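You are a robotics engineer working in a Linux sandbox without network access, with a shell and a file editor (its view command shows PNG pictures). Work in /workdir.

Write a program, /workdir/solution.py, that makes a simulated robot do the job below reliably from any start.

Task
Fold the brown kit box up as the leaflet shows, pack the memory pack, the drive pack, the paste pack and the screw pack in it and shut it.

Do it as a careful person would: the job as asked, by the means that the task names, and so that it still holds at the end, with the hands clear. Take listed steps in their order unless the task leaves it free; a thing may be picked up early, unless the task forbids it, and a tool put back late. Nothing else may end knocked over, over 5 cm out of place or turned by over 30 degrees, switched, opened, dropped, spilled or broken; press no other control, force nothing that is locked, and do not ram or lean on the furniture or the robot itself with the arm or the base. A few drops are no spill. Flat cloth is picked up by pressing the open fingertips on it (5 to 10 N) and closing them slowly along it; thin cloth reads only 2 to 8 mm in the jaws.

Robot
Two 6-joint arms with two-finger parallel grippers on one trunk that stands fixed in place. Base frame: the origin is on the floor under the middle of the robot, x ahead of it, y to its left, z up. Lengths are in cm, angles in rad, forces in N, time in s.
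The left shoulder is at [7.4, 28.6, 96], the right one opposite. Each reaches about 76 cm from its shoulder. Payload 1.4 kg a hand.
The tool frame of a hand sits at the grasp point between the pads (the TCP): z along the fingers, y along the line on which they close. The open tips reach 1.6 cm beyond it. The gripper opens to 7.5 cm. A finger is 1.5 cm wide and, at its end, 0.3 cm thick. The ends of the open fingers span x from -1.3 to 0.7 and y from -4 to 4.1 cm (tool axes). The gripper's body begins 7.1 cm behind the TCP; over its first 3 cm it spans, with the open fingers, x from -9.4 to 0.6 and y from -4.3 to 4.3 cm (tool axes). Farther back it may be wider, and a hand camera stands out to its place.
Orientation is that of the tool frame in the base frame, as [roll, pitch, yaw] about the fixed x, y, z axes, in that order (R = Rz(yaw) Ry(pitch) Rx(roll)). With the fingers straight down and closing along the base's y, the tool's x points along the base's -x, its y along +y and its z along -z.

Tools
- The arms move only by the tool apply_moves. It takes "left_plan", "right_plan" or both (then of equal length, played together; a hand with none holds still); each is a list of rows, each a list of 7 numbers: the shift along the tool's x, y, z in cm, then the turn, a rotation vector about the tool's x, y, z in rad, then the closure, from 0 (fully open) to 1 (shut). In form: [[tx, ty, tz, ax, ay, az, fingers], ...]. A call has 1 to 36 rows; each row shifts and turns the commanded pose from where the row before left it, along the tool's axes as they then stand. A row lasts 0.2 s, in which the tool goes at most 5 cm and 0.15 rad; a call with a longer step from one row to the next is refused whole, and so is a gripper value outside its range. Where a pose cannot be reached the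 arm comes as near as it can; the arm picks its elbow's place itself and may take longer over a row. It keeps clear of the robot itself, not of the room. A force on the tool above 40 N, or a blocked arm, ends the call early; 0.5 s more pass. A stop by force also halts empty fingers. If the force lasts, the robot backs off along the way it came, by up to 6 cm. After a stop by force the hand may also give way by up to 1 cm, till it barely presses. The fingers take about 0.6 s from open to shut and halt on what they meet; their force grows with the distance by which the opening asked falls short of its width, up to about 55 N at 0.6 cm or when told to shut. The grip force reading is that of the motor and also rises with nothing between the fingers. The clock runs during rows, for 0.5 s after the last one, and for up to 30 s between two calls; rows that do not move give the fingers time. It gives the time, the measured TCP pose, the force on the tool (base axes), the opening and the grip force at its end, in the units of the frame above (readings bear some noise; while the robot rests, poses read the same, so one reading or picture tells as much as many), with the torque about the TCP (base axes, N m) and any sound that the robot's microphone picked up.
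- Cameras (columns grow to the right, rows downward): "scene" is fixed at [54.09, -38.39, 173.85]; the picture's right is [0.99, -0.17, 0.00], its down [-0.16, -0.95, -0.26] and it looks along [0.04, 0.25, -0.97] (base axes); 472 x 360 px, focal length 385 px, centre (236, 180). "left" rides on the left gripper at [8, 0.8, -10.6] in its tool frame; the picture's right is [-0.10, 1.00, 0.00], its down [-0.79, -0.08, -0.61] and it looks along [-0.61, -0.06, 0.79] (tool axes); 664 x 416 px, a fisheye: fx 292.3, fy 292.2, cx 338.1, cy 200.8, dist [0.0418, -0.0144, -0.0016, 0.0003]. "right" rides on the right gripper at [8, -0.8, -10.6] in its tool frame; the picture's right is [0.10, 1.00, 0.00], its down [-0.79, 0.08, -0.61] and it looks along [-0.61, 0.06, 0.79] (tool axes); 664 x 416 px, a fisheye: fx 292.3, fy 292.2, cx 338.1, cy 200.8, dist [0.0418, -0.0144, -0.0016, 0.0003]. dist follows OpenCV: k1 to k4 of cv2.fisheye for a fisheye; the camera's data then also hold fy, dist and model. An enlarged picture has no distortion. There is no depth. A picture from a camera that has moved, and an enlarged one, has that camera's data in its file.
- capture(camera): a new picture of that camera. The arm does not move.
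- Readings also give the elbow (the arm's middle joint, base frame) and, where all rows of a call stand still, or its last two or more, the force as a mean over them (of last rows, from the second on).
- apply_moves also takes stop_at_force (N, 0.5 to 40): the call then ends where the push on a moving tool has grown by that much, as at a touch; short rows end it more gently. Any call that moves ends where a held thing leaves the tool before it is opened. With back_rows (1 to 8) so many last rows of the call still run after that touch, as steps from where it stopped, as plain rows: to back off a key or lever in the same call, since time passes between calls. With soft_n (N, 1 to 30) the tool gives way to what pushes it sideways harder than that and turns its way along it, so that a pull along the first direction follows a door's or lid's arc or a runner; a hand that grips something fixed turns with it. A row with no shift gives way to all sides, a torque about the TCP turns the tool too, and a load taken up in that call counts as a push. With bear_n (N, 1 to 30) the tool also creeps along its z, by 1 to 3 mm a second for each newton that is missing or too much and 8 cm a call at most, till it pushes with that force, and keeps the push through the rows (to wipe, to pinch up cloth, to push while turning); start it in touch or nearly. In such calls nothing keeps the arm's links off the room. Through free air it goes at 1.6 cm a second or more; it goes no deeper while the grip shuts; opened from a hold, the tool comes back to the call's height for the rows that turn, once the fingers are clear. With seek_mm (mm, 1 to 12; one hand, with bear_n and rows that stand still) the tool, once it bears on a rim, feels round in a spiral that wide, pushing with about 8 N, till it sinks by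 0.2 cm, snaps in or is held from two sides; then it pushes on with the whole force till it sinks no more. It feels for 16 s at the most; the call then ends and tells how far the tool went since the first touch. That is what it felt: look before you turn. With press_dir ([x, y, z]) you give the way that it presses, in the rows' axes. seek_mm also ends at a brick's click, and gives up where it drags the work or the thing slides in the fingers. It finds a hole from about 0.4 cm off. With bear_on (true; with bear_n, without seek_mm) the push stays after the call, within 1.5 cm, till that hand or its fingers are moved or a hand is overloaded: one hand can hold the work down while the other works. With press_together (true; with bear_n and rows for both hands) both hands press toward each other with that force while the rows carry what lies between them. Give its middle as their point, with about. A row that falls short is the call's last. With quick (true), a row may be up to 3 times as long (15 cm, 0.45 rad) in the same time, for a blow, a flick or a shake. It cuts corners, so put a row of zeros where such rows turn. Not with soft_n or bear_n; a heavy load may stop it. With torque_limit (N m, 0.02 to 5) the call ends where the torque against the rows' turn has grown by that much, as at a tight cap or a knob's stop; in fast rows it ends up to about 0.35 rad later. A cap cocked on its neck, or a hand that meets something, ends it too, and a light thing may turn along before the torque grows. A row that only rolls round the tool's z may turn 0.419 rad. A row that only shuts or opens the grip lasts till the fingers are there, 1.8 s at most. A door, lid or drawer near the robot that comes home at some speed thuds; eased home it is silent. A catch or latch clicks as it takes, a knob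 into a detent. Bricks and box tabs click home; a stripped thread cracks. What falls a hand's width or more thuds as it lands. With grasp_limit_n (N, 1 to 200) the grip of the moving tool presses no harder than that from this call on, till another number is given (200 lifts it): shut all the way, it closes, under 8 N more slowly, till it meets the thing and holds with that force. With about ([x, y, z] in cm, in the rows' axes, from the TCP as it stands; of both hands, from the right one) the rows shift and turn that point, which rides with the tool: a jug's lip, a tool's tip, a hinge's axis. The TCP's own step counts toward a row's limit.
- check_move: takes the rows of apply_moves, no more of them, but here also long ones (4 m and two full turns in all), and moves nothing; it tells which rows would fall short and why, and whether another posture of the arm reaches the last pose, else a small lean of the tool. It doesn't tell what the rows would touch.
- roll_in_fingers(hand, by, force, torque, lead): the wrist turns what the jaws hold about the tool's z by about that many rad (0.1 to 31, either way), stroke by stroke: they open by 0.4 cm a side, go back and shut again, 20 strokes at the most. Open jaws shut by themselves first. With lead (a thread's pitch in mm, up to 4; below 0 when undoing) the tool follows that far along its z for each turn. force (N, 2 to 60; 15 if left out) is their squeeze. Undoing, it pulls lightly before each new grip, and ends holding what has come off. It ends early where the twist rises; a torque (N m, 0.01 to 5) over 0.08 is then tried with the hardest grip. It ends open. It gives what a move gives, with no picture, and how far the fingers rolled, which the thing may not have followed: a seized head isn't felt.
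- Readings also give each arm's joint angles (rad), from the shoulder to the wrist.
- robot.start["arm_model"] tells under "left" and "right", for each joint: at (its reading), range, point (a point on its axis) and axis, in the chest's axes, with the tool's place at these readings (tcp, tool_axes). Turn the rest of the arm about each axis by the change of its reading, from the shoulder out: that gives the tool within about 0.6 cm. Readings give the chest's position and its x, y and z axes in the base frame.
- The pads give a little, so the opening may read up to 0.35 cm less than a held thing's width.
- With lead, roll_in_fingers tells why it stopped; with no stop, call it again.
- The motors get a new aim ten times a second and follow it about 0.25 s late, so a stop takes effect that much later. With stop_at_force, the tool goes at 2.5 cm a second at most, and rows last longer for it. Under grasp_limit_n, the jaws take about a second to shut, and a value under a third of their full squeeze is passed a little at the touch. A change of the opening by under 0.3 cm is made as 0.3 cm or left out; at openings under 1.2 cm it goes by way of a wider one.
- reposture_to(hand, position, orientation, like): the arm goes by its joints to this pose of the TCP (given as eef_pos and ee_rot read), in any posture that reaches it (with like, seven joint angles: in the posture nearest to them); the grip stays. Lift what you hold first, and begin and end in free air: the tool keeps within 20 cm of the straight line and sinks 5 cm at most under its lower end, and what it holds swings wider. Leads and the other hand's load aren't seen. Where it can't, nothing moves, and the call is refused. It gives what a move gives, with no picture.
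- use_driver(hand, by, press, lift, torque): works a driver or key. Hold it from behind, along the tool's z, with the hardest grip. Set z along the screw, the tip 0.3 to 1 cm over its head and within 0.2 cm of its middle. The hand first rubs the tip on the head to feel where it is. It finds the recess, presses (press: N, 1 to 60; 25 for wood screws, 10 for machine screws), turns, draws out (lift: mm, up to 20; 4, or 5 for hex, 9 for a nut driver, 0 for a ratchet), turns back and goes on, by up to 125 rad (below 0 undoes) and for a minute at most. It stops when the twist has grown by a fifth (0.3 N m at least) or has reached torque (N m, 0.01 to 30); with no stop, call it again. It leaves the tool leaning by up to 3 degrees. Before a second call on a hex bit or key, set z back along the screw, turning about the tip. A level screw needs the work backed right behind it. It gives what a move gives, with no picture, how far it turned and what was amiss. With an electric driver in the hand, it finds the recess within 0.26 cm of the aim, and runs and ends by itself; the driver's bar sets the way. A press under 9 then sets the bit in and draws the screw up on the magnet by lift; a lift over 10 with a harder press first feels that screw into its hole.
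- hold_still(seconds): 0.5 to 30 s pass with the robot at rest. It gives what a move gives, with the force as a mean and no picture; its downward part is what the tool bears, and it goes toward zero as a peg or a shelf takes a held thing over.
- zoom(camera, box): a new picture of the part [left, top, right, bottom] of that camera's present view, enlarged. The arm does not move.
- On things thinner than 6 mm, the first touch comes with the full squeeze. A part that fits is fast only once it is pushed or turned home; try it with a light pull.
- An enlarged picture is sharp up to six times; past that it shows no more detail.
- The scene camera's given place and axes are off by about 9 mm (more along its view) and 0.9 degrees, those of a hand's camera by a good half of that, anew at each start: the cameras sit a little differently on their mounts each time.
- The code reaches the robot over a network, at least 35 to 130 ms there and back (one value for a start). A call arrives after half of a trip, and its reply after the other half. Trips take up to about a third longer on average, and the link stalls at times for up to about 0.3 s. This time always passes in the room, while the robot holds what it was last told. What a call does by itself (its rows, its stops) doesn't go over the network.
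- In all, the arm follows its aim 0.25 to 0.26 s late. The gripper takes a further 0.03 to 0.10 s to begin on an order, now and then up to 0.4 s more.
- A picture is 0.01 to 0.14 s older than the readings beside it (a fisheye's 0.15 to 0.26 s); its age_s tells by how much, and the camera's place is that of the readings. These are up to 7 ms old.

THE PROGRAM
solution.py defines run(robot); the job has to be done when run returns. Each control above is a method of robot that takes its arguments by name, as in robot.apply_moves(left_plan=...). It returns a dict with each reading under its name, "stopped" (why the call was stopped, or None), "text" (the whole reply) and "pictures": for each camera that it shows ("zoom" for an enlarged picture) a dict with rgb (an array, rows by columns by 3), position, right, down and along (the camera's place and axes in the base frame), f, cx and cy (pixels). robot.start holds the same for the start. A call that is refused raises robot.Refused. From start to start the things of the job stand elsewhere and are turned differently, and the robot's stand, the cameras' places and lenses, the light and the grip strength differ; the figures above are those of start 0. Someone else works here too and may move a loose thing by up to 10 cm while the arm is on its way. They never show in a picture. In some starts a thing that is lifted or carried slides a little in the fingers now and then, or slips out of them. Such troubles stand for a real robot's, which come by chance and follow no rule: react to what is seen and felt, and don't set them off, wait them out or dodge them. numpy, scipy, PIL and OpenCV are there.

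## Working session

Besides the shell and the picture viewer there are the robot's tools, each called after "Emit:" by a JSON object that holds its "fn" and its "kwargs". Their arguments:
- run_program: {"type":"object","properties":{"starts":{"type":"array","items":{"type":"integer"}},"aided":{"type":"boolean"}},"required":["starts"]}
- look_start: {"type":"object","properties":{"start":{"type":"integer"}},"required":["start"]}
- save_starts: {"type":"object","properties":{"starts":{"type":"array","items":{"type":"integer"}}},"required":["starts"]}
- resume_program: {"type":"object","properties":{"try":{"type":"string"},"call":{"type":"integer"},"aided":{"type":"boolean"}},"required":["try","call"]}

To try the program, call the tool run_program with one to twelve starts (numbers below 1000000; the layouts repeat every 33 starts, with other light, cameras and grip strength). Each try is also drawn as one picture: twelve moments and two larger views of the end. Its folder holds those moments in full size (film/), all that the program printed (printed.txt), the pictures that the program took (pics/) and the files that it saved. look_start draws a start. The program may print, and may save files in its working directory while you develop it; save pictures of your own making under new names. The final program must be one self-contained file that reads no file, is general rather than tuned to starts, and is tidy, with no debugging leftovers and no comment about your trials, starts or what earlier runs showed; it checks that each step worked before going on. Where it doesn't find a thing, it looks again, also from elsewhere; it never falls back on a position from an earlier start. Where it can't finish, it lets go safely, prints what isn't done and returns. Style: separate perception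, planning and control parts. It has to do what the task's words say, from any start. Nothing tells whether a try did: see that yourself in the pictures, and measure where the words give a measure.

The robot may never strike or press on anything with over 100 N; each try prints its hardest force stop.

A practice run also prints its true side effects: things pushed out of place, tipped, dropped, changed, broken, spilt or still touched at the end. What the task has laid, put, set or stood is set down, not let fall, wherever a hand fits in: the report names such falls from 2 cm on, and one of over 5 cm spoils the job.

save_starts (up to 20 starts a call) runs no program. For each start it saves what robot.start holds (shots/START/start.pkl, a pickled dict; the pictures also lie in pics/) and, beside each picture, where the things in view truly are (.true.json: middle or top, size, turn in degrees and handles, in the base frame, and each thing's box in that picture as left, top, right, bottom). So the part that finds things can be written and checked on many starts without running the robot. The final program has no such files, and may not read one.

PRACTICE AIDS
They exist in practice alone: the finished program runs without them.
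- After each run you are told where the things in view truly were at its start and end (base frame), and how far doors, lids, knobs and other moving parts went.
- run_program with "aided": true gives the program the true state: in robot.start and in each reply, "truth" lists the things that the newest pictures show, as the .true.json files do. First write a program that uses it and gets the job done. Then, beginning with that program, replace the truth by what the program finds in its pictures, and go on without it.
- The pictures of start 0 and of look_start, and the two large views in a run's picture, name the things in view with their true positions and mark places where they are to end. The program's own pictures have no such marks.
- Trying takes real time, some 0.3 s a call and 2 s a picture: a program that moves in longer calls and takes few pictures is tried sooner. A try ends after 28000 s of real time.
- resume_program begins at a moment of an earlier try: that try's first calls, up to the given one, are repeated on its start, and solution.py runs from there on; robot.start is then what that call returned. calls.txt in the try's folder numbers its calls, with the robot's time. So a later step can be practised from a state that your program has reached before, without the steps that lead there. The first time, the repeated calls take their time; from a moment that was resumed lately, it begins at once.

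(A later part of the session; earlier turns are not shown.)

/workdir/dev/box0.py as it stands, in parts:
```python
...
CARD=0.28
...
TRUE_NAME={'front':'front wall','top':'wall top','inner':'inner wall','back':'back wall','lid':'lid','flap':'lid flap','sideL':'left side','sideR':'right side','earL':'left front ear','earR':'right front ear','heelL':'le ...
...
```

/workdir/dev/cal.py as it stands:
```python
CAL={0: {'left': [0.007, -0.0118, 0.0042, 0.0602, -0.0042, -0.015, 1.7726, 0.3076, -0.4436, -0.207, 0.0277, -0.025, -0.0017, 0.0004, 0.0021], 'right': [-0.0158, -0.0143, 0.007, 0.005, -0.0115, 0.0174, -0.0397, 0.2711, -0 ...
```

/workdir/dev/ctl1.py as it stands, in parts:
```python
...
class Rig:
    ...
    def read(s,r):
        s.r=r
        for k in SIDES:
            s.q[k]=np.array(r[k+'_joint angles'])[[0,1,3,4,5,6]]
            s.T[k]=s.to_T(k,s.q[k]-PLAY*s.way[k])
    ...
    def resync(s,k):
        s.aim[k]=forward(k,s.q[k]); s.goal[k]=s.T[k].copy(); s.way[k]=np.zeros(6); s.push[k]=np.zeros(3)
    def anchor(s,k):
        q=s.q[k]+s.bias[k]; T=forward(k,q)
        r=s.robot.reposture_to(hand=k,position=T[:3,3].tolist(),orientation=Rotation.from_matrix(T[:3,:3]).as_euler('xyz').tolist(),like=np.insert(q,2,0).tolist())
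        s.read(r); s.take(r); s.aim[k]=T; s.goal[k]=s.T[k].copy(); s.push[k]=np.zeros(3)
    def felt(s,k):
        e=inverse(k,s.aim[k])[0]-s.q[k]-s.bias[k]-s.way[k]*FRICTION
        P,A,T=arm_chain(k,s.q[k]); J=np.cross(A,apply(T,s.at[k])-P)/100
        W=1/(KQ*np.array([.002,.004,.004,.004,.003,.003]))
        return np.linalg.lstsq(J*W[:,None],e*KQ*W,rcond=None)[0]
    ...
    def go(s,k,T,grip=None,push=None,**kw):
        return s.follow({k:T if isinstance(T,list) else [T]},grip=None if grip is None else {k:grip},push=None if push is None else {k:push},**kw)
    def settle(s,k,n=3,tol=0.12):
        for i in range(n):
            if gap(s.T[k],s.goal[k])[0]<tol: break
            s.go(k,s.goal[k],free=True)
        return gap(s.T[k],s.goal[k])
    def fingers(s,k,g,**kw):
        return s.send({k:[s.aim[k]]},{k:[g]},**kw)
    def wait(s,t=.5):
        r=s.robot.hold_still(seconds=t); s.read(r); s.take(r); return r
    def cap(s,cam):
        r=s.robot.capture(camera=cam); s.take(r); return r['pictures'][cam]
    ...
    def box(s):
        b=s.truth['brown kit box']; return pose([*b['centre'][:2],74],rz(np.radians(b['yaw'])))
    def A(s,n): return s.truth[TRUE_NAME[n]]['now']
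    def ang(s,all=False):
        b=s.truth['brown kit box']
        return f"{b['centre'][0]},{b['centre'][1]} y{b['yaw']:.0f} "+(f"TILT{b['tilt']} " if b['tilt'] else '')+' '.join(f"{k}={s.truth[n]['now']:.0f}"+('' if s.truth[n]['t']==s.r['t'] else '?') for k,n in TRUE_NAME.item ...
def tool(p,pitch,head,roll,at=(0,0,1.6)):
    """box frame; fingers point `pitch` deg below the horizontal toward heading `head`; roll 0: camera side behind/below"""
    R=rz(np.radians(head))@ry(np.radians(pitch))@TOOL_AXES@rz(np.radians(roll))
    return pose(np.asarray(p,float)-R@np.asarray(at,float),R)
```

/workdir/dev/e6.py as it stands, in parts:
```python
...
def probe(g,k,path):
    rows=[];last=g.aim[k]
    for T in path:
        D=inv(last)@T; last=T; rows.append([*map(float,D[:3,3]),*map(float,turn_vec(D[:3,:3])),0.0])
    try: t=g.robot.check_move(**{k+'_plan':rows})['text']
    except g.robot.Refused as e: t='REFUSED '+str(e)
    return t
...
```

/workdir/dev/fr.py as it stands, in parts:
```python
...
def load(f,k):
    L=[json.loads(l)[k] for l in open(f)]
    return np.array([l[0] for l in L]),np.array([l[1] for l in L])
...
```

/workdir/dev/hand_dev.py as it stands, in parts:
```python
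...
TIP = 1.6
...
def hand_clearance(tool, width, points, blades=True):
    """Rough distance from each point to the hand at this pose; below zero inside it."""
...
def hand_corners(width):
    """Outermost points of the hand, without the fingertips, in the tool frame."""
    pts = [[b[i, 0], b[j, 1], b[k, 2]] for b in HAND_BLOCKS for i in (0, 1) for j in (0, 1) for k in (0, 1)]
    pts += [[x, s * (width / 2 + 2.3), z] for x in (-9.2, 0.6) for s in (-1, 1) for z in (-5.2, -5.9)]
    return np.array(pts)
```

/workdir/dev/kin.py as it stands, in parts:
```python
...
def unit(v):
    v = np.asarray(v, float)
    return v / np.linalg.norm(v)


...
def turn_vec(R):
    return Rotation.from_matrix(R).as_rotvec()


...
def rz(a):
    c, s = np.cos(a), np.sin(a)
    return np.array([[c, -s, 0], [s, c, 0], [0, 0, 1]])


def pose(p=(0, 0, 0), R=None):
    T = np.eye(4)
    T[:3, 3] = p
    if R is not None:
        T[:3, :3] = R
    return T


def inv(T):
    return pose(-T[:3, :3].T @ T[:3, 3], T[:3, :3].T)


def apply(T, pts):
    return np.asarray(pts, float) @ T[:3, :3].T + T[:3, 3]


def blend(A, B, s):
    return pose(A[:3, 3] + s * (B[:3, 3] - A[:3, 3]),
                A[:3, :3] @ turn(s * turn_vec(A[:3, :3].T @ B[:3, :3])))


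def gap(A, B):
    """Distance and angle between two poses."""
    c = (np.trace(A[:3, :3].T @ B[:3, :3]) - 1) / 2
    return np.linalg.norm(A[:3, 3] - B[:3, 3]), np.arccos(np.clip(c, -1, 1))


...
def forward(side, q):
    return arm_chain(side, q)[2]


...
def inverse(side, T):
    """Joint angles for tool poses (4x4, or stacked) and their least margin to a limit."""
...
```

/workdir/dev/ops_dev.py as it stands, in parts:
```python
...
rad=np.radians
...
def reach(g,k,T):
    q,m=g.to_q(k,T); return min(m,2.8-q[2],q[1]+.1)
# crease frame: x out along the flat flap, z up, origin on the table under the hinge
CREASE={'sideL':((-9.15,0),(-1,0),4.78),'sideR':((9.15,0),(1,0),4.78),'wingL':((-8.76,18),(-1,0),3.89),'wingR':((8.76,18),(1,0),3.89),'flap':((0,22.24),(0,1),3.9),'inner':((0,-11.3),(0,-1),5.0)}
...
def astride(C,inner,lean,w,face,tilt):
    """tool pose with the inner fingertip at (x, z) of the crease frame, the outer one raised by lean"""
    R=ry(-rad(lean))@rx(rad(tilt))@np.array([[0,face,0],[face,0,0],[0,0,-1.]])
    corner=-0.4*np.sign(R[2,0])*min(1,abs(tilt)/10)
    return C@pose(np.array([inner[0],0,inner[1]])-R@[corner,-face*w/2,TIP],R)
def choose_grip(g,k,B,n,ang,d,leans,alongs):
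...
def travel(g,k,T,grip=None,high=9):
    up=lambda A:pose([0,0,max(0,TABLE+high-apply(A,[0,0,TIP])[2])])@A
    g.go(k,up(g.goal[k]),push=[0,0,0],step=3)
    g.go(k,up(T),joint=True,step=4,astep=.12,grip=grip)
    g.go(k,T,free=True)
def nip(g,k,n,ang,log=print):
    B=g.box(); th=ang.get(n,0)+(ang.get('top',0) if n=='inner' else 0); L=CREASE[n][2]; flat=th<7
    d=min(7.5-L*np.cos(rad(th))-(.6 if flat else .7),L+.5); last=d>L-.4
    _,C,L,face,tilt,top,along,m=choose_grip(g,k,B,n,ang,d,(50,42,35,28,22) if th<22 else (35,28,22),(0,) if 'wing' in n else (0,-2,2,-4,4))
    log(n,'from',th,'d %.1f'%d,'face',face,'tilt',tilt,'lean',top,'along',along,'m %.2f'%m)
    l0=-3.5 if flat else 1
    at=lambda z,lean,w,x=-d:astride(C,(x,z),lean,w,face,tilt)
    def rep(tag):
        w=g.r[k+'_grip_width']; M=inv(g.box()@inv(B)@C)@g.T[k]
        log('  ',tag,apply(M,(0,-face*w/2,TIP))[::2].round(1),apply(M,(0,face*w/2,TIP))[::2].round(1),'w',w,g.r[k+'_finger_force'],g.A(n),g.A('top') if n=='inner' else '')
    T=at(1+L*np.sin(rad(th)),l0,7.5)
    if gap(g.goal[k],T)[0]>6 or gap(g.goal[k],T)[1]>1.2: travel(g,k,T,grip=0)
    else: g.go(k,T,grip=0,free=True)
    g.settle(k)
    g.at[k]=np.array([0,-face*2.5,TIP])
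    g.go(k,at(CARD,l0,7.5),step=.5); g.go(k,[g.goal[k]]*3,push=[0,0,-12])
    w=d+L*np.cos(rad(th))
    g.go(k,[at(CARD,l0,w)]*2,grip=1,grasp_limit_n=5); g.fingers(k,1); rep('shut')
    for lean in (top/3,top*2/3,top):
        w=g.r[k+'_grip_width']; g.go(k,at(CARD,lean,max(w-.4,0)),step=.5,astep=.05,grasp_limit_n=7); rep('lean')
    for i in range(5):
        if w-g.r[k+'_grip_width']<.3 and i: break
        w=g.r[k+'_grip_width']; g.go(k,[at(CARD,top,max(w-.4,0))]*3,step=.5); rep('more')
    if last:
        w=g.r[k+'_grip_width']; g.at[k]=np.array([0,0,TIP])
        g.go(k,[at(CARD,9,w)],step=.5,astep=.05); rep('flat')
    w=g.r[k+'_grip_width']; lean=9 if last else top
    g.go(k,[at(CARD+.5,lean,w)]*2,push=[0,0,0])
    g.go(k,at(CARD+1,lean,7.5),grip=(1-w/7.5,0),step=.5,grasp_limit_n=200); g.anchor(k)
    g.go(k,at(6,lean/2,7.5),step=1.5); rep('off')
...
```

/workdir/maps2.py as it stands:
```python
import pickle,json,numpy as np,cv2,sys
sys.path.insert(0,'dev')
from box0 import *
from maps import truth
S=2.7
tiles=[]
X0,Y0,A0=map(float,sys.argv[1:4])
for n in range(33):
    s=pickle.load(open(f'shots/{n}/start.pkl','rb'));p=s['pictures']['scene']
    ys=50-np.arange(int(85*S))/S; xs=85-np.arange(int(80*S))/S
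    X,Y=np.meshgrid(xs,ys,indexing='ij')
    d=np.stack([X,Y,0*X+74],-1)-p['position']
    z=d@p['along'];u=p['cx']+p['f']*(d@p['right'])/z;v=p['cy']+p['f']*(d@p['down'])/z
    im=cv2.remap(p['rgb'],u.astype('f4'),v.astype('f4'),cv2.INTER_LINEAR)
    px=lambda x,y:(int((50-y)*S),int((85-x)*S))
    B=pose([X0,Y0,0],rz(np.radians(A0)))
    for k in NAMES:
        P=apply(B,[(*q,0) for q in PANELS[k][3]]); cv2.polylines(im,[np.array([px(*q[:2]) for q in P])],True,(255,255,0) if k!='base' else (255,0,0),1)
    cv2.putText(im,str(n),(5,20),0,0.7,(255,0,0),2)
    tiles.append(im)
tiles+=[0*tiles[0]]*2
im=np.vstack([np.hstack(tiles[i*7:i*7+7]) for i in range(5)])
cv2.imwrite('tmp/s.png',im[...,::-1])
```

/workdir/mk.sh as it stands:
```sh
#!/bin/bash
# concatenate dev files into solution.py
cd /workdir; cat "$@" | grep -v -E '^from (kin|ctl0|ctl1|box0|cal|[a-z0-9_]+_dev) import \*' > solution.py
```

```bash
cd /workdir; cat runs/022_start9/printed.txt | head; cat > tmp/a.py <<'EOF'
import sys,json,re; sys.path.insert(0,'dev')
from hand_dev import *
np.set_printoptions(precision=1,suppress=True,linewidth=170)
P=json.load(open('runs/022_start9/probe.json'))
print(P[0]['text'][:600])
for p in P:
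    m=re.search(r'row (\d+): ([^;]*); short by ([\d.]+)',p['text'])
    if not m: print(p['tag'],p['text'][:80]); continue
    i=int(m[1])-1; T=np.array(p['path'][i])
    if p['tag'][0]!='arm':
        H=apply(T,hand_corners(7.5)); j=H[:,0].argmin()
        print(p['tag'],i,m[2][-12:],m[3],'tip',apply(T,[0,0,1.6])[0].round(1),'minx',H[j],inverse('left',T)[0])
    else:
        R=forward('right',np.array(p['q'])); 
        d=min(hand_clearance(R,7.5,apply(T,hand_corners(7.5))).min(),hand_clearance(T,7.5,apply(R,hand_corners(7.5))).min())
        print(p['tag'],i,m[2][-22:],m[3],'tip y',apply(T,[0,0,1.6])[1].round(1),'d %.1f'%d)
EOF
python3 tmp/a.py
```

```text
left hand would fall short: row 27, 28, 29, 30, 31, 32, 33, 34 (row 27: the arm would meet the robot's body; short by 1.3 cm and 0.0 rad; no clear posture reaches the last pose from here)
[0, 0, 75] 26 robot's body 1.3 tip 16.0 minx [ 6.3 -2.  89.6] [1.1 0.5 2.1 0.5 1.6 1.1]
[0, 0, 82] 26 robot's body 1.2 tip 16.0 minx [ 6.3 -2.  96.6] [1.1 0.4 2.  0.8 1.6 1.1]
[0, 50, 75] 0 he shoulder) 2.5 tip 42.0 minx [ 32.4   2.3 102.6] [0.7 1.2 0.2 1.7 1.6 0.2]
[0, 50, 82] 0 he shoulder) 2.5 tip 42.0 minx [ 32.4   2.3 102.6] [0.7 1.2 0.2 1.7 1.6 0.2]
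[0, 100, 75] 0 he shoulder) 2.8 tip 42.0 minx [ 34.2   6.1 102.6] [ 0.7  1.2  0.2  1.7  1.6 -0.2]
[0, 100, 82] 0 he shoulder) 2.8 tip 42.0 minx [ 34.2   6.1 102.6] [ 0.7  1.2  0.2  1.7  1.6 -0.2]
[0, -50, 75] 21 robot's body 0.6 tip 21.0 minx [13.2 -6.1 89.6] [1.  0.5 2.1 0.5 1.6 1.9]
[0, -50, 82] 22 robot's body 0.6 tip 20.0 minx [12.2 -6.1 96.6] [1.  0.3 2.1 0.8 1.6 1.9]
[0, -100, 75] 1 he shoulder) 4.3 tip 42.0 minx [34.4  8.  81.8] [0.6 0.9 1.5 0.8 1.6 2.4]
[0, -100, 82] 1 he shoulder) 2.0 tip 42.0 minx [34.4  8.  88.8] [0.6 0.7 1.4 1.  1.6 2.4]
[10, 0, 75] 26 robot's body 1.2 tip 16.0 minx [ 6.3  8.  89.6] [0.9 0.3 2.5 0.4 1.6 0.9]
[10, 0, 82] 26 robot's body 1.2 tip 16.0 minx [ 6.3  8.  96.6] [0.9 0.1 2.4 0.7 1.6 0.9]
[10, 50, 75] 21 robot's body 0.8 tip 21.0 minx [13.2 16.1 89.6] [0.9 0.4 2.2 0.5 1.6 0. ]
[10, 50, 82] 22 robot's body 0.6 tip 20.0 minx [12.2 16.1 96.6] [0.9 0.2 2.2 0.7 1.6 0.1]
[10, 100, 75] 19 robot's body 1.2 tip 23.0 minx [15.4  2.  81.8] [ 1.   0.4  2.3  0.5  1.6 -0.8]
[10, 100, 82] 21 robot's body 1.0 tip 21.0 minx [13.4  2.  88.8] [ 1.   0.2  2.2  0.7  1.6 -0.7]
[10, -50, 75] 21 robot's body 0.6 tip 21.0 minx [13.2  3.9 89.6] [0.8 0.3 2.5 0.4 1.6 1.6]
[10, -50, 82] 22 robot's body 0.6 tip 20.0 minx [12.2  3.9 96.6] [0.8 0.  2.4 0.7 1.6 1.7]
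[10, -100, 75] 1 he shoulder) 1.4 tip 42.0 minx [34.4 18.  81.8] [0.4 0.7 1.8 0.7 1.6 2.2]
[10, -100, 82] 1 he shoulder) 0.7 tip 42.0 minx [34.4 18.  88.8] [0.4 0.6 1.7 0.9 1.6 2.2]
[20, 0, 75] 24 robot's body 0.8 tip 18.0 minx [ 8.3 18.  89.6] [0.5 0.2 2.7 0.3 1.6 0.5]
[20, 0, 82] 26 robot's body 1.2 tip 16.0 minx [ 6.3 18.  96.6] [ 0.6 -0.2  2.6  0.7  1.6  0.6]
[20, 50, 75] 21 robot's body 0.8 tip 21.0 minx [13.2 26.1 89.6] [ 0.6  0.2  2.6  0.3  1.6 -0.2]
[20, 50, 82] 22 robot's body 0.6 tip 20.0 minx [12.2 26.1 96.6] [ 0.7 -0.   2.5  0.7  1.6 -0.2]
[20, 100, 75] 19 robot's body 1.1 tip 23.0 minx [15.4 12.  81.8] [ 0.7  0.2  2.6  0.3  1.6 -1. ]
[20, 100, 82] 21 robot's body 0.9 tip 21.0 minx [13.4 12.  88.8] [ 0.8 -0.1  2.5  0.7  1.6 -1. ]
[20, -50, 75] 21 robot's body 0.6 tip 21.0 minx [13.2 13.9 89.6] [0.4 0.1 2.7 0.3 1.6 1.2]
[20, -50, 82] 22 robot's body 0.6 tip 20.0 minx [12.2 13.9 96.6] [ 0.4 -0.2  2.6  0.7  1.6  1.2]
[20, -100, 75] 19 he shoulder) 1.1 tip 23.0 minx [15.4 28.  81.8] [0.3 0.1 2.8 0.3 1.6 2.1]
[20, -100, 82] 19 he shoulder) 0.8 tip 23.0 minx [15.4 28.  88.8] [ 0.3 -0.2  2.6  0.7  1.6  2.1]
[30, 0, 75] 22 robot's body 0.6 tip 20.0 minx [10.3 28.  89.6] [-0.   0.1  2.7  0.3  1.6 -0. ]
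[30, 0, 82] 20 robot's body 0.9 tip 22.0 minx [12.3 28.  96.6] [-0.  -0.1  2.5  0.7  1.6 -0. ]
[30, 50, 75] 21 robot's body 0.8 tip 21.0 minx [13.2 36.1 89.6] [ 0.2  0.1  2.7  0.3  1.6 -0.7]
[30, 50, 82] 22 robot's body 0.6 tip 20.0 minx [12.2 36.1 96.6] [ 0.2 -0.2  2.6  0.7  1.6 -0.7]
[30, 100, 75] 19 robot's body 1.2 tip 23.0 minx [15.4 22.  81.8] [ 0.3  0.1  2.8  0.3  1.6 -1.5]
[30, 100, 82] 21 robot's body 0.9 tip 21.0 minx [13.4 22.  88.8] [ 0.3 -0.3  2.7  0.8  1.6 -1.4]
[30, -50, 75] 21 robot's body 0.5 tip 21.0 minx [13.2 23.9 89.6] [-0.2  0.1  2.7  0.3  1.6  0.7]
[30, -50, 82] 22 robot's body 0.6 tip 20.0 minx [12.2 23.9 96.6] [-0.2 -0.2  2.6  0.7  1.6  0.7]
[30, -100, 75] 19 robot's body 1.1 tip 23.0 minx [15.4 38.  81.8] [-0.3  0.1  2.8  0.3  1.6  1.5]
[30, -100, 82] 21 robot's body 0.9 tip 21.0 minx [13.4 38.  88.8] [-0.3 -0.3  2.7  0.8  1.6  1.4]
[42, 0, 75] 26 robot's body 1.1 tip 16.0 minx [ 6.3 40.  89.6] [-0.7  0.1  2.7  0.3  1.6 -0.7]
[42, 0, 82] 26 robot's body 1.1 tip 16.0 minx [ 6.3 40.  96.6] [-0.7 -0.1  2.6  0.7  1.6 -0.7]
[42, 50, 75] 21 robot's body 0.6 tip 21.0 minx [13.2 48.1 89.6] [-0.5  0.2  2.7  0.3  1.6 -1.3]
[42, 50, 82] 22 robot's body 0.6 tip 20.0 minx [12.2 48.1 96.6] [-0.5 -0.1  2.6  0.7  1.6 -1.3]
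[42, 100, 75] 13 he shoulder) 1.1 tip 29.0 minx [21.4 34.  81.8] [-0.3  0.3  2.5  0.4  1.6 -2.1]
[42, 100, 82] 13 he shoulder) 1.1 tip 29.0 minx [21.4 34.  88.8] [-0.3  0.   2.4  0.7  1.6 -2.1]
[42, -50, 75] 24 robot's body 0.9 tip 18.0 minx [10.2 35.9 89.6] [-0.8  0.2  2.6  0.3  1.6  0.1]
[42, -50, 82] 25 robot's body 0.7 tip 17.0 minx [ 9.2 35.9 96.6] [-0.8 -0.1  2.5  0.7  1.6  0. ]
[42, -100, 75] 20 robot's body 0.9 tip 22.0 minx [14.4 50.  81.8] [-0.8  0.2  2.6  0.3  1.6  0.9]
[42, -100, 82] 21 robot's body 0.5 tip 21.0 minx [13.4 50.  88.8] [-0.9 -0.   2.5  0.7  1.6  0.9]
['arm', 90, 0, 0, 90] 15 uld meet the other arm 1.2 tip y 15.0 d 0.5
['arm', 90, 0, 0, 60] 19 uld meet the other arm 0.4 tip y 11.0 d -1.0
['arm', 90, 0, 50, 90] 11 uld meet the other arm 0.8 tip y 19.0 d -0.1
['arm', 90, 0, 50, 60] 20 uld meet the other arm 0.9 tip y 10.0 d -1.0
['arm', 90, 0, 100, 90] 1 (1 is at the shoulder) 0.6 tip y 30.0 d 8.6
['arm', 90, 0, 100, 60] 1 (1 is at the shoulder) 1.1 tip y 30.0 d 13.2
['arm', 90, 0, -50, 90] 18 uld meet the other arm 0.4 tip y 12.0 d -0.0
['arm', 90, 0, -50, 60] 23 uld meet the other arm 1.0 tip y 7.0 d -1.2
['arm', 90, 0, -100, 90] 20 uld meet the other arm 1.0 tip y 10.0 d -1.4
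['arm', 90, 0, -100, 60] 28 uld meet the other arm 1.2 tip y 2.0 d -1.1
['arm', 55, 0, 0, 90] 28 uld meet the other arm 1.1 tip y 2.0 d -0.9
['arm', 55, 0, 0, 60] 25 uld meet the other arm 0.9 tip y 5.0 d -1.1
['arm', 55, 0, 50, 90] 22 uld meet the other arm 0.6 tip y 8.0 d 0.7
['arm', 55, 0, 50, 60] 23 uld meet the other arm 0.8 tip y 7.0 d -2.1
['arm', 55, 0, 100, 90] 1 (1 is at the shoulder) 0.6 tip y 30.0 d 12.5
['arm', 55, 0, 100, 60] 1 (1 is at the shoulder) 1.1 tip y 30.0 d 14.3
['arm', 55, 0, -50, 90] 32 uld meet the other arm 0.6 tip y -2.0 d -1.4
['arm', 55, 0, -50, 60] 28 uld meet the other arm 0.6 tip y 2.0 d -0.4
['arm', 55, 0, -100, 90] 31 uld meet the other arm 0.9 tip y -1.0 d 0.0
['arm', 55, 0, -100, 60] 30 uld meet the other arm 0.9 tip y 0.0 d -1.2
['arm', 55, 90, 0, 90] every row is in reach
['arm', 55, 90, 0, 60] 31 uld meet the other arm 0.5 tip y -1.0 d -1.8
['arm', 55, 90, 50, 90] 29 uld meet the other arm 1.2 tip y 1.0 d -0.9
['arm', 55, 90, 50, 60] 29 uld meet the other arm 0.5 tip y 1.0 d -1.1
['arm', 55, 90, 100, 90] 1 (1 is at the shoulder) 0.6 tip y 30.0 d 16.6
['arm', 55, 90, 100, 60] 1 (1 is at the shoulder) 1.1 tip y 30.0 d 17.0
['arm', 55, 90, -50, 90] every row is in reach
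['arm', 55, 90, -50, 60] every row is in reach
['arm', 55, 90, -100, 90] every row is in reach
['arm', 55, 90, -100, 60] every row is in reach
```

```bash
cd /workdir
python3 maps2.py 39 9 -45
```

```text
(no output)
```

View /workdir/tmp/s.png

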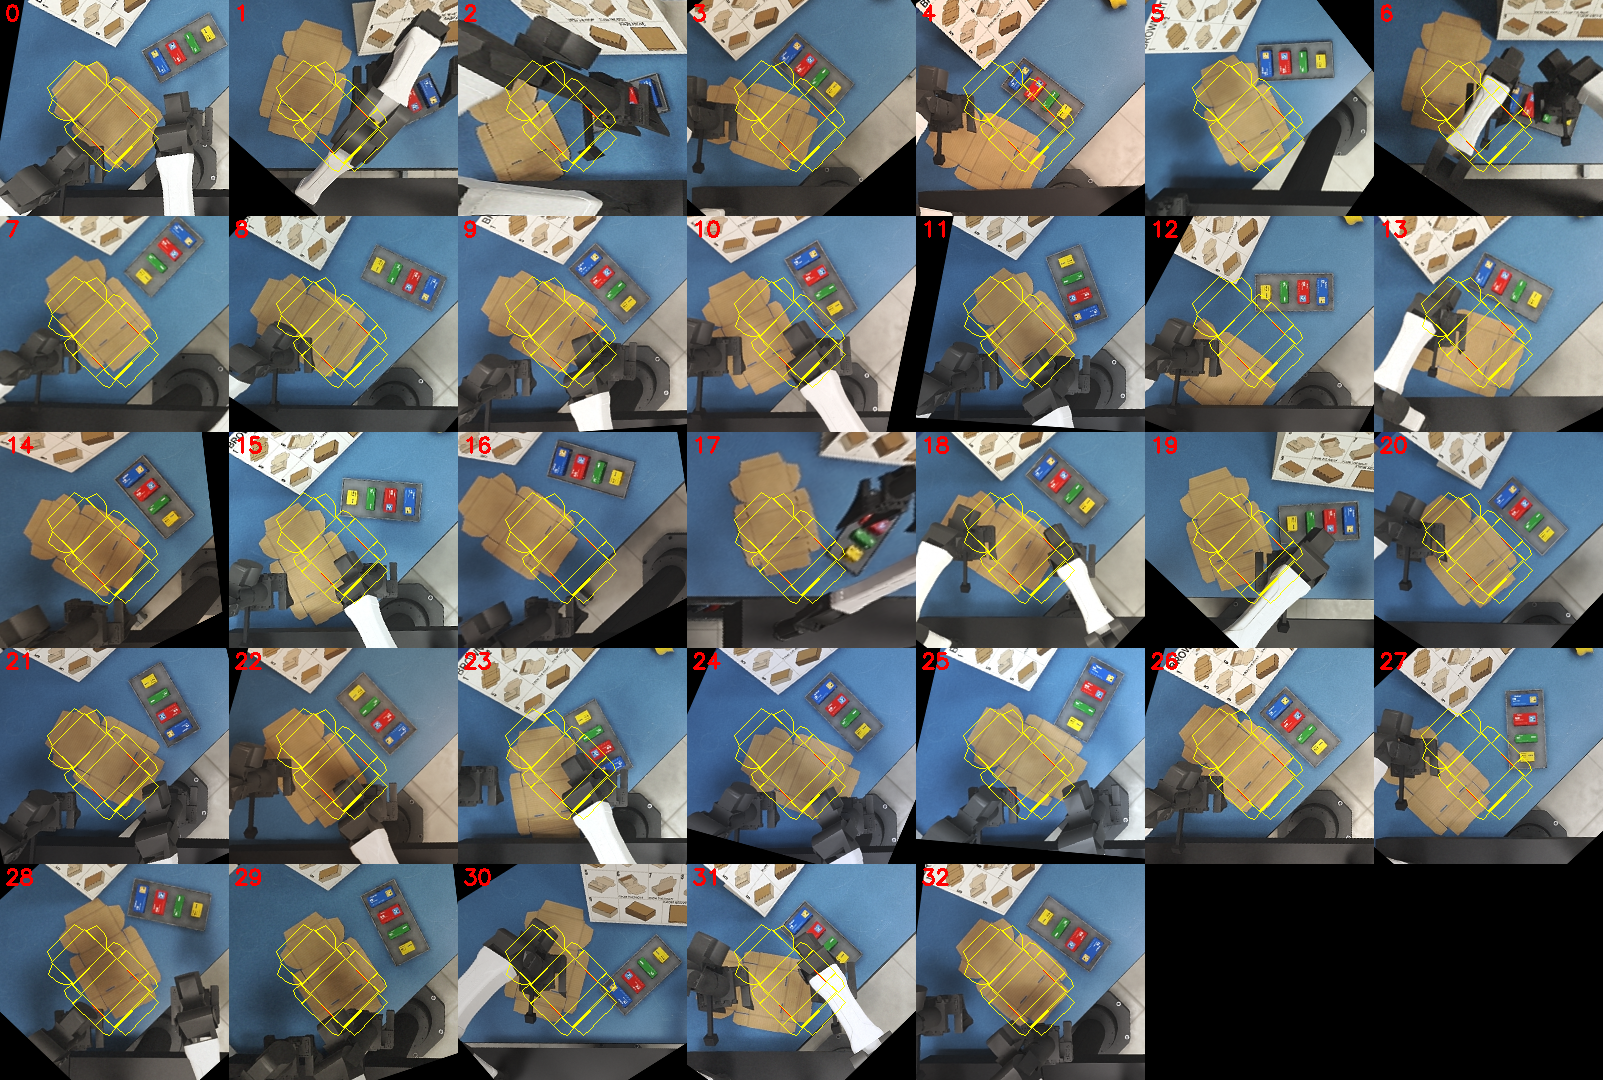

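```bash
cd /workdir; python3 - <<'EOF'
s=open('dev/ctl1.py').read()
s=s.replace("""        r=s.robot.reposture_to(hand=k,position=T[:3,3].tolist(),orientation=Rotation.from_matrix(T[:3,:3]).as_euler('xyz').tolist(),like=np.insert(q,2,0).tolist())
""","""        try: r=s.robot.reposture_to(hand=k,position=T[:3,3].tolist(),orientation=Rotation.from_matrix(T[:3,:3]).as_euler('xyz').tolist(),like=np.insert(q,2,0).tolist())
        except s.robot.Refused as e:
            print('  anchor refused',e); s.resync(k); return
""")
open('dev/ctl1.py','w').write(s)
s=open('dev/ops_dev.py').read()
s=s.replace("return min(m,2.8-q[2],q[1]+.1)","return min(m,2.95-q[2],q[1]+.25,(apply(T,hand_corners(7.5))[:,0].min()-16.5)*.1)")
s=s[:s.index("def nip(")]+'''
def nip(g,k,n,ang,log=print,N=18,F=9,l0=-3.5):
    B=g.box(); th=ang.get(n,0)+(ang.get('top',0) if n=='inner' else 0); L=CREASE[n][2]; flat=th<7
    d=min(7.5-L*np.cos(rad(th))-(.6 if flat else .7),L+.5); last=d>L-.4
    c=choose_grip(g,k,B,n,ang,d,(50,42,35,28,22) if th<22 else (40,35,28,22),(0,) if 'wing' in n else (0,-2,2,-4,4))
    if c is None: log(n,'no grip'); return False
    _,C,L,face,tilt,top,along,m=c
    line=f"{n} {th:.0f} d{d:.1f} f{face} t{tilt} l{top} a{along} N{N} F{F}:"
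    if not flat: l0=1
    at=lambda z,lean,w,x=-d:astride(C,(x,z),lean,w,face,tilt)
    def rep(tag):
        nonlocal line
        w=g.r[k+'_grip_width']; M=inv(g.box()@inv(B)@C)@g.T[k]; a=apply(M,(0,-face*w/2,TIP)); b=apply(M,(0,face*w/2,TIP))
        line+=f" {tag}[{a[0]:.1f} {b[2]-a[2]:.1f} w{w:.1f} {g.r[k+'_finger_force']:.0f}N {g.A(n):.0f}"+(f"+{g.A('top'):.0f}]" if n=='inner' else ']')
    T=at(1+L*np.sin(rad(th)),l0,7.5)
    if gap(g.goal[k],T)[0]>6 or gap(g.goal[k],T)[1]>1.2: travel(g,k,T,grip=0)
    else: g.go(k,T,grip=0,free=True)
    g.settle(k)
    g.at[k]=np.array([0,-face*3.4,TIP])
    g.go(k,at(CARD,l0,7.5),step=.5); g.go(k,[g.goal[k]]*3,push=[0,0,-N])
    w=d+L*np.cos(rad(th))
    g.go(k,[at(CARD,l0,w)]*2,grip=1,grasp_limit_n=F); g.fingers(k,1); rep('shut')
    for lean in (top/4,top*.6,top):
        w=g.r[k+'_grip_width']; g.at[k]=np.array([0,-face*w/2,TIP])
        g.go(k,at(CARD,lean,max(w-.2,0)),step=.5,astep=.05); rep('')
        if g.r[k+'_grip_width']<.4: top=lean; break
    for i in range(3):
        if w-g.r[k+'_grip_width']<.3: break
        w=g.r[k+'_grip_width']; g.at[k]=np.array([0,-face*w/2,TIP]); g.go(k,[at(CARD,top,w)]*3,step=.5); rep('+')
    if last:
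        w=g.r[k+'_grip_width']; g.at[k]=np.array([0,0,TIP])
        g.go(k,[at(CARD,9,w)],step=.5,astep=.05); rep('flat')
    w=g.r[k+'_grip_width']; lean=9 if last else top
    g.go(k,[at(CARD+.5,lean,w)]*2,push=[0,0,0])
    g.go(k,at(CARD+1,lean,7.5),grip=(1-w/7.5,0),step=.5,grasp_limit_n=200); g.anchor(k)
    g.go(k,at(6,lean/2,7.5),step=1.5); D=inv(B)@g.box()
    log(line,f"-> {g.A(n):.0f}",D[:2,3].round(1),round(np.degrees(turn_vec(D[:3,:3])[2])))
    return True
def angles(g): return {n:g.A(n) for n in HINGES if TRUE_NAME[n] in g.truth}
def drag(g,k,goal,N=7):
    B=g.box(); best=None
    for roll in range(-180,180,15):
        H=tool((0,2,CARD),90,0,roll); m=min(reach(g,k,A@H) for A in (B,goal))
        if best is None or m>best[0]: best=(m,H)
    H=best[1]; travel(g,k,pose([0,0,1])@B@H,grip=0); g.settle(k); g.at[k]=np.array([0,0,TIP])
    g.go(k,B@H,step=.5); g.go(k,[B@H]*3,push=[0,0,-N]); print('pressed',g.felt(k),g.ang())
    way=unit(goal[:3,3]-B[:3,3])
    for s in (.33,.67,1):
        g.go(k,blend(B,goal,s)@H,step=.6,astep=.03,push=way*N*.4+[0,0,-N]); print('drag',g.felt(k),(g.T[k]@inv(H))[:3,3],g.ang())
    g.go(k,[goal@H]*2,push=[0,0,0]); g.go(k,pose([0,0,3])@goal@H); print(g.ang())
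'''
open('dev/ops_dev.py','w').write(s)
EOF
cat > dev/e5.py <<'EOF'
def run(robot):
    g=Rig(robot,CAL[9])
    g.go('right',tool((30,-35,92),90,0,0),joint=True)
    g.go('left',tool((28,45,92),90,0,0),joint=True); g.cap('scene')
    drag(g,'left',pose([38,12,74],rz(rad(-42))))
    for n in ('sideL','sideR','wingL','wingR','flap'):
        for i in range(4):
            a=angles(g)
            if a.get(n,0)>78: break
            if not nip(g,'left',n,a): break
    g.wait(20); print(g.ang())
EOF
./mk.sh dev/kin.py dev/box0.py dev/cal.py dev/hand_dev.py dev/ctl1.py dev/ops_dev.py dev/e5.py
```

```text
(no output)
```

Emit:
{"fn": "run_program", "kwargs": {"starts": [9], "aided": true}}

```text
start 9: the program ran to its end; ended at 331 s after 211 calls; force stops 0; side effects: none; picture: runs/023_start9/film.png
truly, at the start (base frame, cm): brown kit box middle [45.8, 12.2, 74.1], turned -29.0 degrees; memory pack middle [63.8, -6.5, 75.2], turned -46.0 degrees; brown kit box inside top [45.9, 12.3, 74.3], turned -29.0 degrees; drive pack middle [68.8, -1.6, 75.2], turned -46.0 degrees; paste pack middle [58.7, -11.3, 75.3], turned -46.0 degrees; screw pack middle [53.8, -15.9, 75.3], turned -46.0 degrees; brown kit box left front ear middle [31.5, 10.2, 74.1], turned to -0.0 degrees (shut 90.0, open 0.0); brown kit box left side middle [35.8, 17.8, 74.1], turned to 0.0 degrees (shut 90.0, open 0.0); brown kit box front wall middle [41.7, 4.7, 74.1], turned to -0.0 degrees (shut 90.0, open 0.0); brown kit box wall top middle [40.3, 2.3, 74.1], turned to -0.0 degrees (shut 90.0, open 0.0); brown kit box inner wall middle [39.0, -0.1, 74.1], turned to -0.0 degrees (shut 90.0, open 0.0); brown kit box left back ear middle [39.9, 25.2, 74.1], turned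 to 0.0 degrees (shut 90.0, open 0.0); brown kit box back wall middle [50.0, 19.7, 74.1], turned to -0.0 degrees (shut 90.0, open 0.0); brown kit box right front ear middle [51.7, -1.1, 74.1], turned to -0.0 degrees (shut 90.0, open 0.0); brown kit box left lid wing middle [45.0, 32.0, 74.1], turned to 0.0 degrees (shut 90.0, open 0.0); brown kit box right side middle [55.9, 6.5, 74.1], turned to 0.0 degrees (shut 90.0, open 0.0)
truly, at the end (base frame, cm): brown kit box middle [41.0, 3.9, 74.2], turned -39.0 degrees; memory pack middle [63.8, -6.5, 75.2], turned -46.0 degrees; brown kit box inside top [41.1, 4.1, 74.3], turned -39.0 degrees; drive pack middle [68.8, -1.6, 75.2], turned -46.0 degrees; paste pack middle [58.7, -11.3, 75.3], turned -46.0 degrees; screw pack middle [53.8, -15.9, 75.3], turned -46.0 degrees; brown kit box lid flap middle [55.9, 22.4, 75.5], turned to 41.8 degrees (shut 90.0, open 0.0); brown kit box left lid wing middle [43.9, 23.3, 75.4], turned to 45.4 degrees (shut 90.0, open 0.0); brown kit box lid middle [51.5, 16.9, 74.2], turned to -0.0 degrees (shut 90.0, open 0.0); brown kit box right lid wing middle [59.8, 10.5, 74.2], turned to 0.1 degrees (shut 90.0, open 0.0); brown kit box back wall middle [46.4, 10.6, 74.2], turned to 0.0 degrees (shut 90.0, open 0.0); brown kit box left back ear middle [37.6, 17.7, 75.2], turned to 0.0 degrees (shut 90.0, open 0.0); brown kit box right back ear middle [55.3, 3.3, 74.2], turned to 0.0 degrees (shut 90.0, open 0.0); brown kit box left side middle [32.2, 11.1, 75.2], turned to 25.0 degrees (shut 90.0, open 0.0); brown kit box right side middle [50.0, -3.3, 74.2], turned to 0.1 degrees (shut 90.0, open 0.0); brown kit box inner wall middle [32.2, -6.9, 74.1], turned to -0.0 degrees (shut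 90.0, open 0.0)
truly, parts that move: brown kit box left front ear turns from 90 (shut) to 0 (open) degrees: -0 at the start, -0 to -0 on the way, -0 at the end; brown kit box left side turns from 90 (shut) to 0 (open) degrees: 0 at the start, 0 to 52.7 on the way, 25 at the end; brown kit box front wall turns from 90 (shut) to 0 (open) degrees: -0 at the start, -0 to 0.1 on the way, 0 at the end; brown kit box wall top turns from 90 (shut) to 0 (open) degrees: -0 at the start, -0 to -0 on the way, -0 at the end; brown kit box inner wall turns from 90 (shut) to 0 (open) degrees: -0 at the start, -0 to -0 on the way, -0 at the end; brown kit box left back ear turns from 90 (shut) to 0 (open) degrees: 0 at the start, 0 to 0 on the way, 0 at the end; brown kit box back wall turns from 90 (shut) to 0 (open) degrees: -0 at the start, -0.1 to -0 on the way, 0 at the end; brown kit box right front ear turns from 90 (shut) to 0 (open) degrees: -0 at the start, -0 to -0 on the way, 0 at the end
-0.3 -0.3 w5.0 2N 0] [0.6 0.4 w2.3 0N 0] [0.2 0.0 w0.0 12N 0] +[-0.7 0.0 w0.0 13N 0] -> 0 [1.4 0.1] 0
sideL 0 d2.1 f-1 t0 l35 a0 N18 F9: shut[-1.5 -0.2 w6.5 10N 0] [-1.7 1.1 w6.4 5N 18] [-1.3 1.5 w4.2 0N 10] [-1.4 0.7 w1.2 0N 10] +[-1.4 0.0 w0.0 0N 10] +[-1.4 0.0 w0.0 0N 10] -> 10 [-0.3 -0.1] 0
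  !! ['stopped in row 2 (left hand): the held thing left the tool; the commanded pose is now the measured one']
sideL 10 d2.1 f-1 t0 l35 a0 N18 F9: shut[-1.6 0.2 w6.5 13N 14] [-1.7 1.1 w6.4 7N 25] [-1.5 2.1 w5.9 7N 37] [0.0 2.6 w4.4 5N 42] +[0.0 2.6 w4.3 12N 43] -> 19 [1.3 0.1] 1
  !! ['stopped in row 2 (left hand): the held thing left the tool; the commanded pose is now the measured one']
sideL 19 d2.3 f-1 t0 l35 a0 N18 F9: shut[-1.8 0.3 w6.6 5N 19] [-1.6 1.1 w6.1 8N 30] [-1.3 2.0 w5.4 6N 44] [-0.1 2.6 w4.4 11N 52] +[-0.1 2.7 w4.4 10N 53] -> 25 [1.2 0. ] 0
sideR no grip
wingL 0 d3.0 f1 t0 l22 a0 N18 F9: shut[-2.9 -0.2 w7.0 11N 0] [-3.0 0.7 w6.9 7N 13] [-3.0 1.2 w5.5 0N 4] [-3.1 1.1 w3.1 0N 4] +[-3.0 0.0 w0.0 35N 4] +[-3.1 0.0 w0.0 35N 4] -> 4 [-0.5  0.2] 1
wingL 4 d3.0 f1 t0 l22 a0 N18 F9: shut[-2.4 -0.1 w6.4 19N 5] [-2.5 0.8 w6.4 7N 16] [-2.6 1.6 w6.2 6N 29] [-2.6 2.4 w6.0 5N 43] -> 17 [ 0.1 -0. ] 0
wingL 17 d3.1 f1 t0 l22 a0 N18 F9: shut[-2.5 0.2 w6.5 9N 18] [-2.4 0.7 w6.2 9N 26] [-2.4 1.5 w5.8 7N 39] [-2.1 2.1 w5.2 6N 51] +[-0.7 1.9 w4.5 4N 42] +[-0.1 1.6 w3.7 6N 37] +[-0.1 1.6 w3.7 6N 37] -> 23 [ 1.5 -0.6] -2
  !! ['stopped in row 3 (left hand): the held thing left the tool; the commanded pose is now the measured one']
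wingL 23 d3.2 f-1 t-24 l35 a0 N18 F9: shut[-2.9 0.2 w6.7 11N 23] [-2.9 1.1 w6.4 8N 38] [-2.6 2.0 w5.5 6N 60] [-2.2 2.5 w4.1 5N 83] +[-0.3 2.1 w3.3 9N 70] +[-0.3 2.1 w3.3 10N 70] -> 46 [1.7 0.2] -2
wingR no grip
flap 0 d3.0 f1 t-8 l50 a4 N18 F9: shut[-2.6 -0.2 w6.7 10N 1] [-2.7 0.9 w4.2 0N 0] [-2.8 0.0 w0.0 3N 0] +[-3.1 0.0 w0.0 3N 0] -> 0 [-0.1  0.6] 0
flap 0 d3.0 f1 t-8 l50 a4 N18 F9: shut[-2.6 -0.2 w6.9 10N 1] [-2.9 1.1 w5.2 0N 3] [-2.9 0.0 w0.0 26N 3] +[-3.3 0.0 w0.0 26N 3] -> 3 [-0.1  0.6] 0
  margin left 0 -0.006338518481615835 [ 0.02  1.32  0.22  1.53  1.42 -0.62]
flap 3 d3.0 f1 t-8 l50 a4 N18 F9: shut[-2.9 -0.2 w7.0 6N 4] [-2.8 1.4 w6.4 8N 30] [-1.9 2.6 w5.1 5N 53] [-0.2 2.6 w3.3 13N 57] +[-0.1 2.6 w3.3 13N 57] -> 29 [-0.2 -2.7] 0
flap 29 d3.4 f1 t0 l40 a4 N18 F9: shut[-3.3 0.2 w7.1 7N 30] [-3.0 1.1 w6.3 0N 47] [-0.4 1.5 w3.6 4N 54] [-0.2 2.0 w3.0 10N 73] +[-0.2 2.0 w3.0 10N 73] -> 42 [-0.3 -3.5] -1
41.0,3.9 y-39 flap=42 sideL=25 wingL=45
```

```bash
cd /workdir; head -12 runs/023_start9/printed.txt | cut -c1-260
```

```text
pressed [-0.21 -0.08 -5.91] 45.8,12.2 y-29 
drag [-2.86 -0.34 -6.73] [43.15 12.45 73.76] 43.8,12.2 y-31 
drag [-2.95 -0.08 -6.34] [40.4  12.25 73.84] 41.5,11.8 y-34 
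drag [-2.81 -0.12 -6.55] [37.85 12.17 73.84] 39.4,11.6 y-36 
39.4,11.5 y-36 
  !! ["left hand out of reach, approached as far as the arm can: row 3 (row 3: the arm would meet the robot's body; short by 1.4 cm and 0.052 rad)"]
sideL 0 d2.1 f-1 t0 l35 a0 N18 F9: shut[-0.3 -0.3 w5.0 2N 0] [0.6 0.4 w2.3 0N 0] [0.2 0.0 w0.0 12N 0] +[-0.7 0.0 w0.0 13N 0] -> 0 [1.4 0.1] 0
sideL 0 d2.1 f-1 t0 l35 a0 N18 F9: shut[-1.5 -0.2 w6.5 10N 0] [-1.7 1.1 w6.4 5N 18] [-1.3 1.5 w4.2 0N 10] [-1.4 0.7 w1.2 0N 10] +[-1.4 0.0 w0.0 0N 10] +[-1.4 0.0 w0.0 0N 10] -> 10 [-0.3 -0.1] 0
  !! ['stopped in row 2 (left hand): the held thing left the tool; the commanded pose is now the measured one']
sideL 10 d2.1 f-1 t0 l35 a0 N18 F9: shut[-1.6 0.2 w6.5 13N 14] [-1.7 1.1 w6.4 7N 25] [-1.5 2.1 w5.9 7N 37] [0.0 2.6 w4.4 5N 42] +[0.0 2.6 w4.3 12N 43] -> 19 [1.3 0.1] 1
  !! ['stopped in row 2 (left hand): the held thing left the tool; the commanded pose is now the measured one']
sideL 19 d2.3 f-1 t0 l35 a0 N18 F9: shut[-1.8 0.3 w6.6 5N 19] [-1.6 1.1 w6.1 8N 30] [-1.3 2.0 w5.4 6N 44] [-0.1 2.6 w4.4 11N 52] +[-0.1 2.7 w4.4 10N 53] -> 25 [1.2 0. ] 0
```

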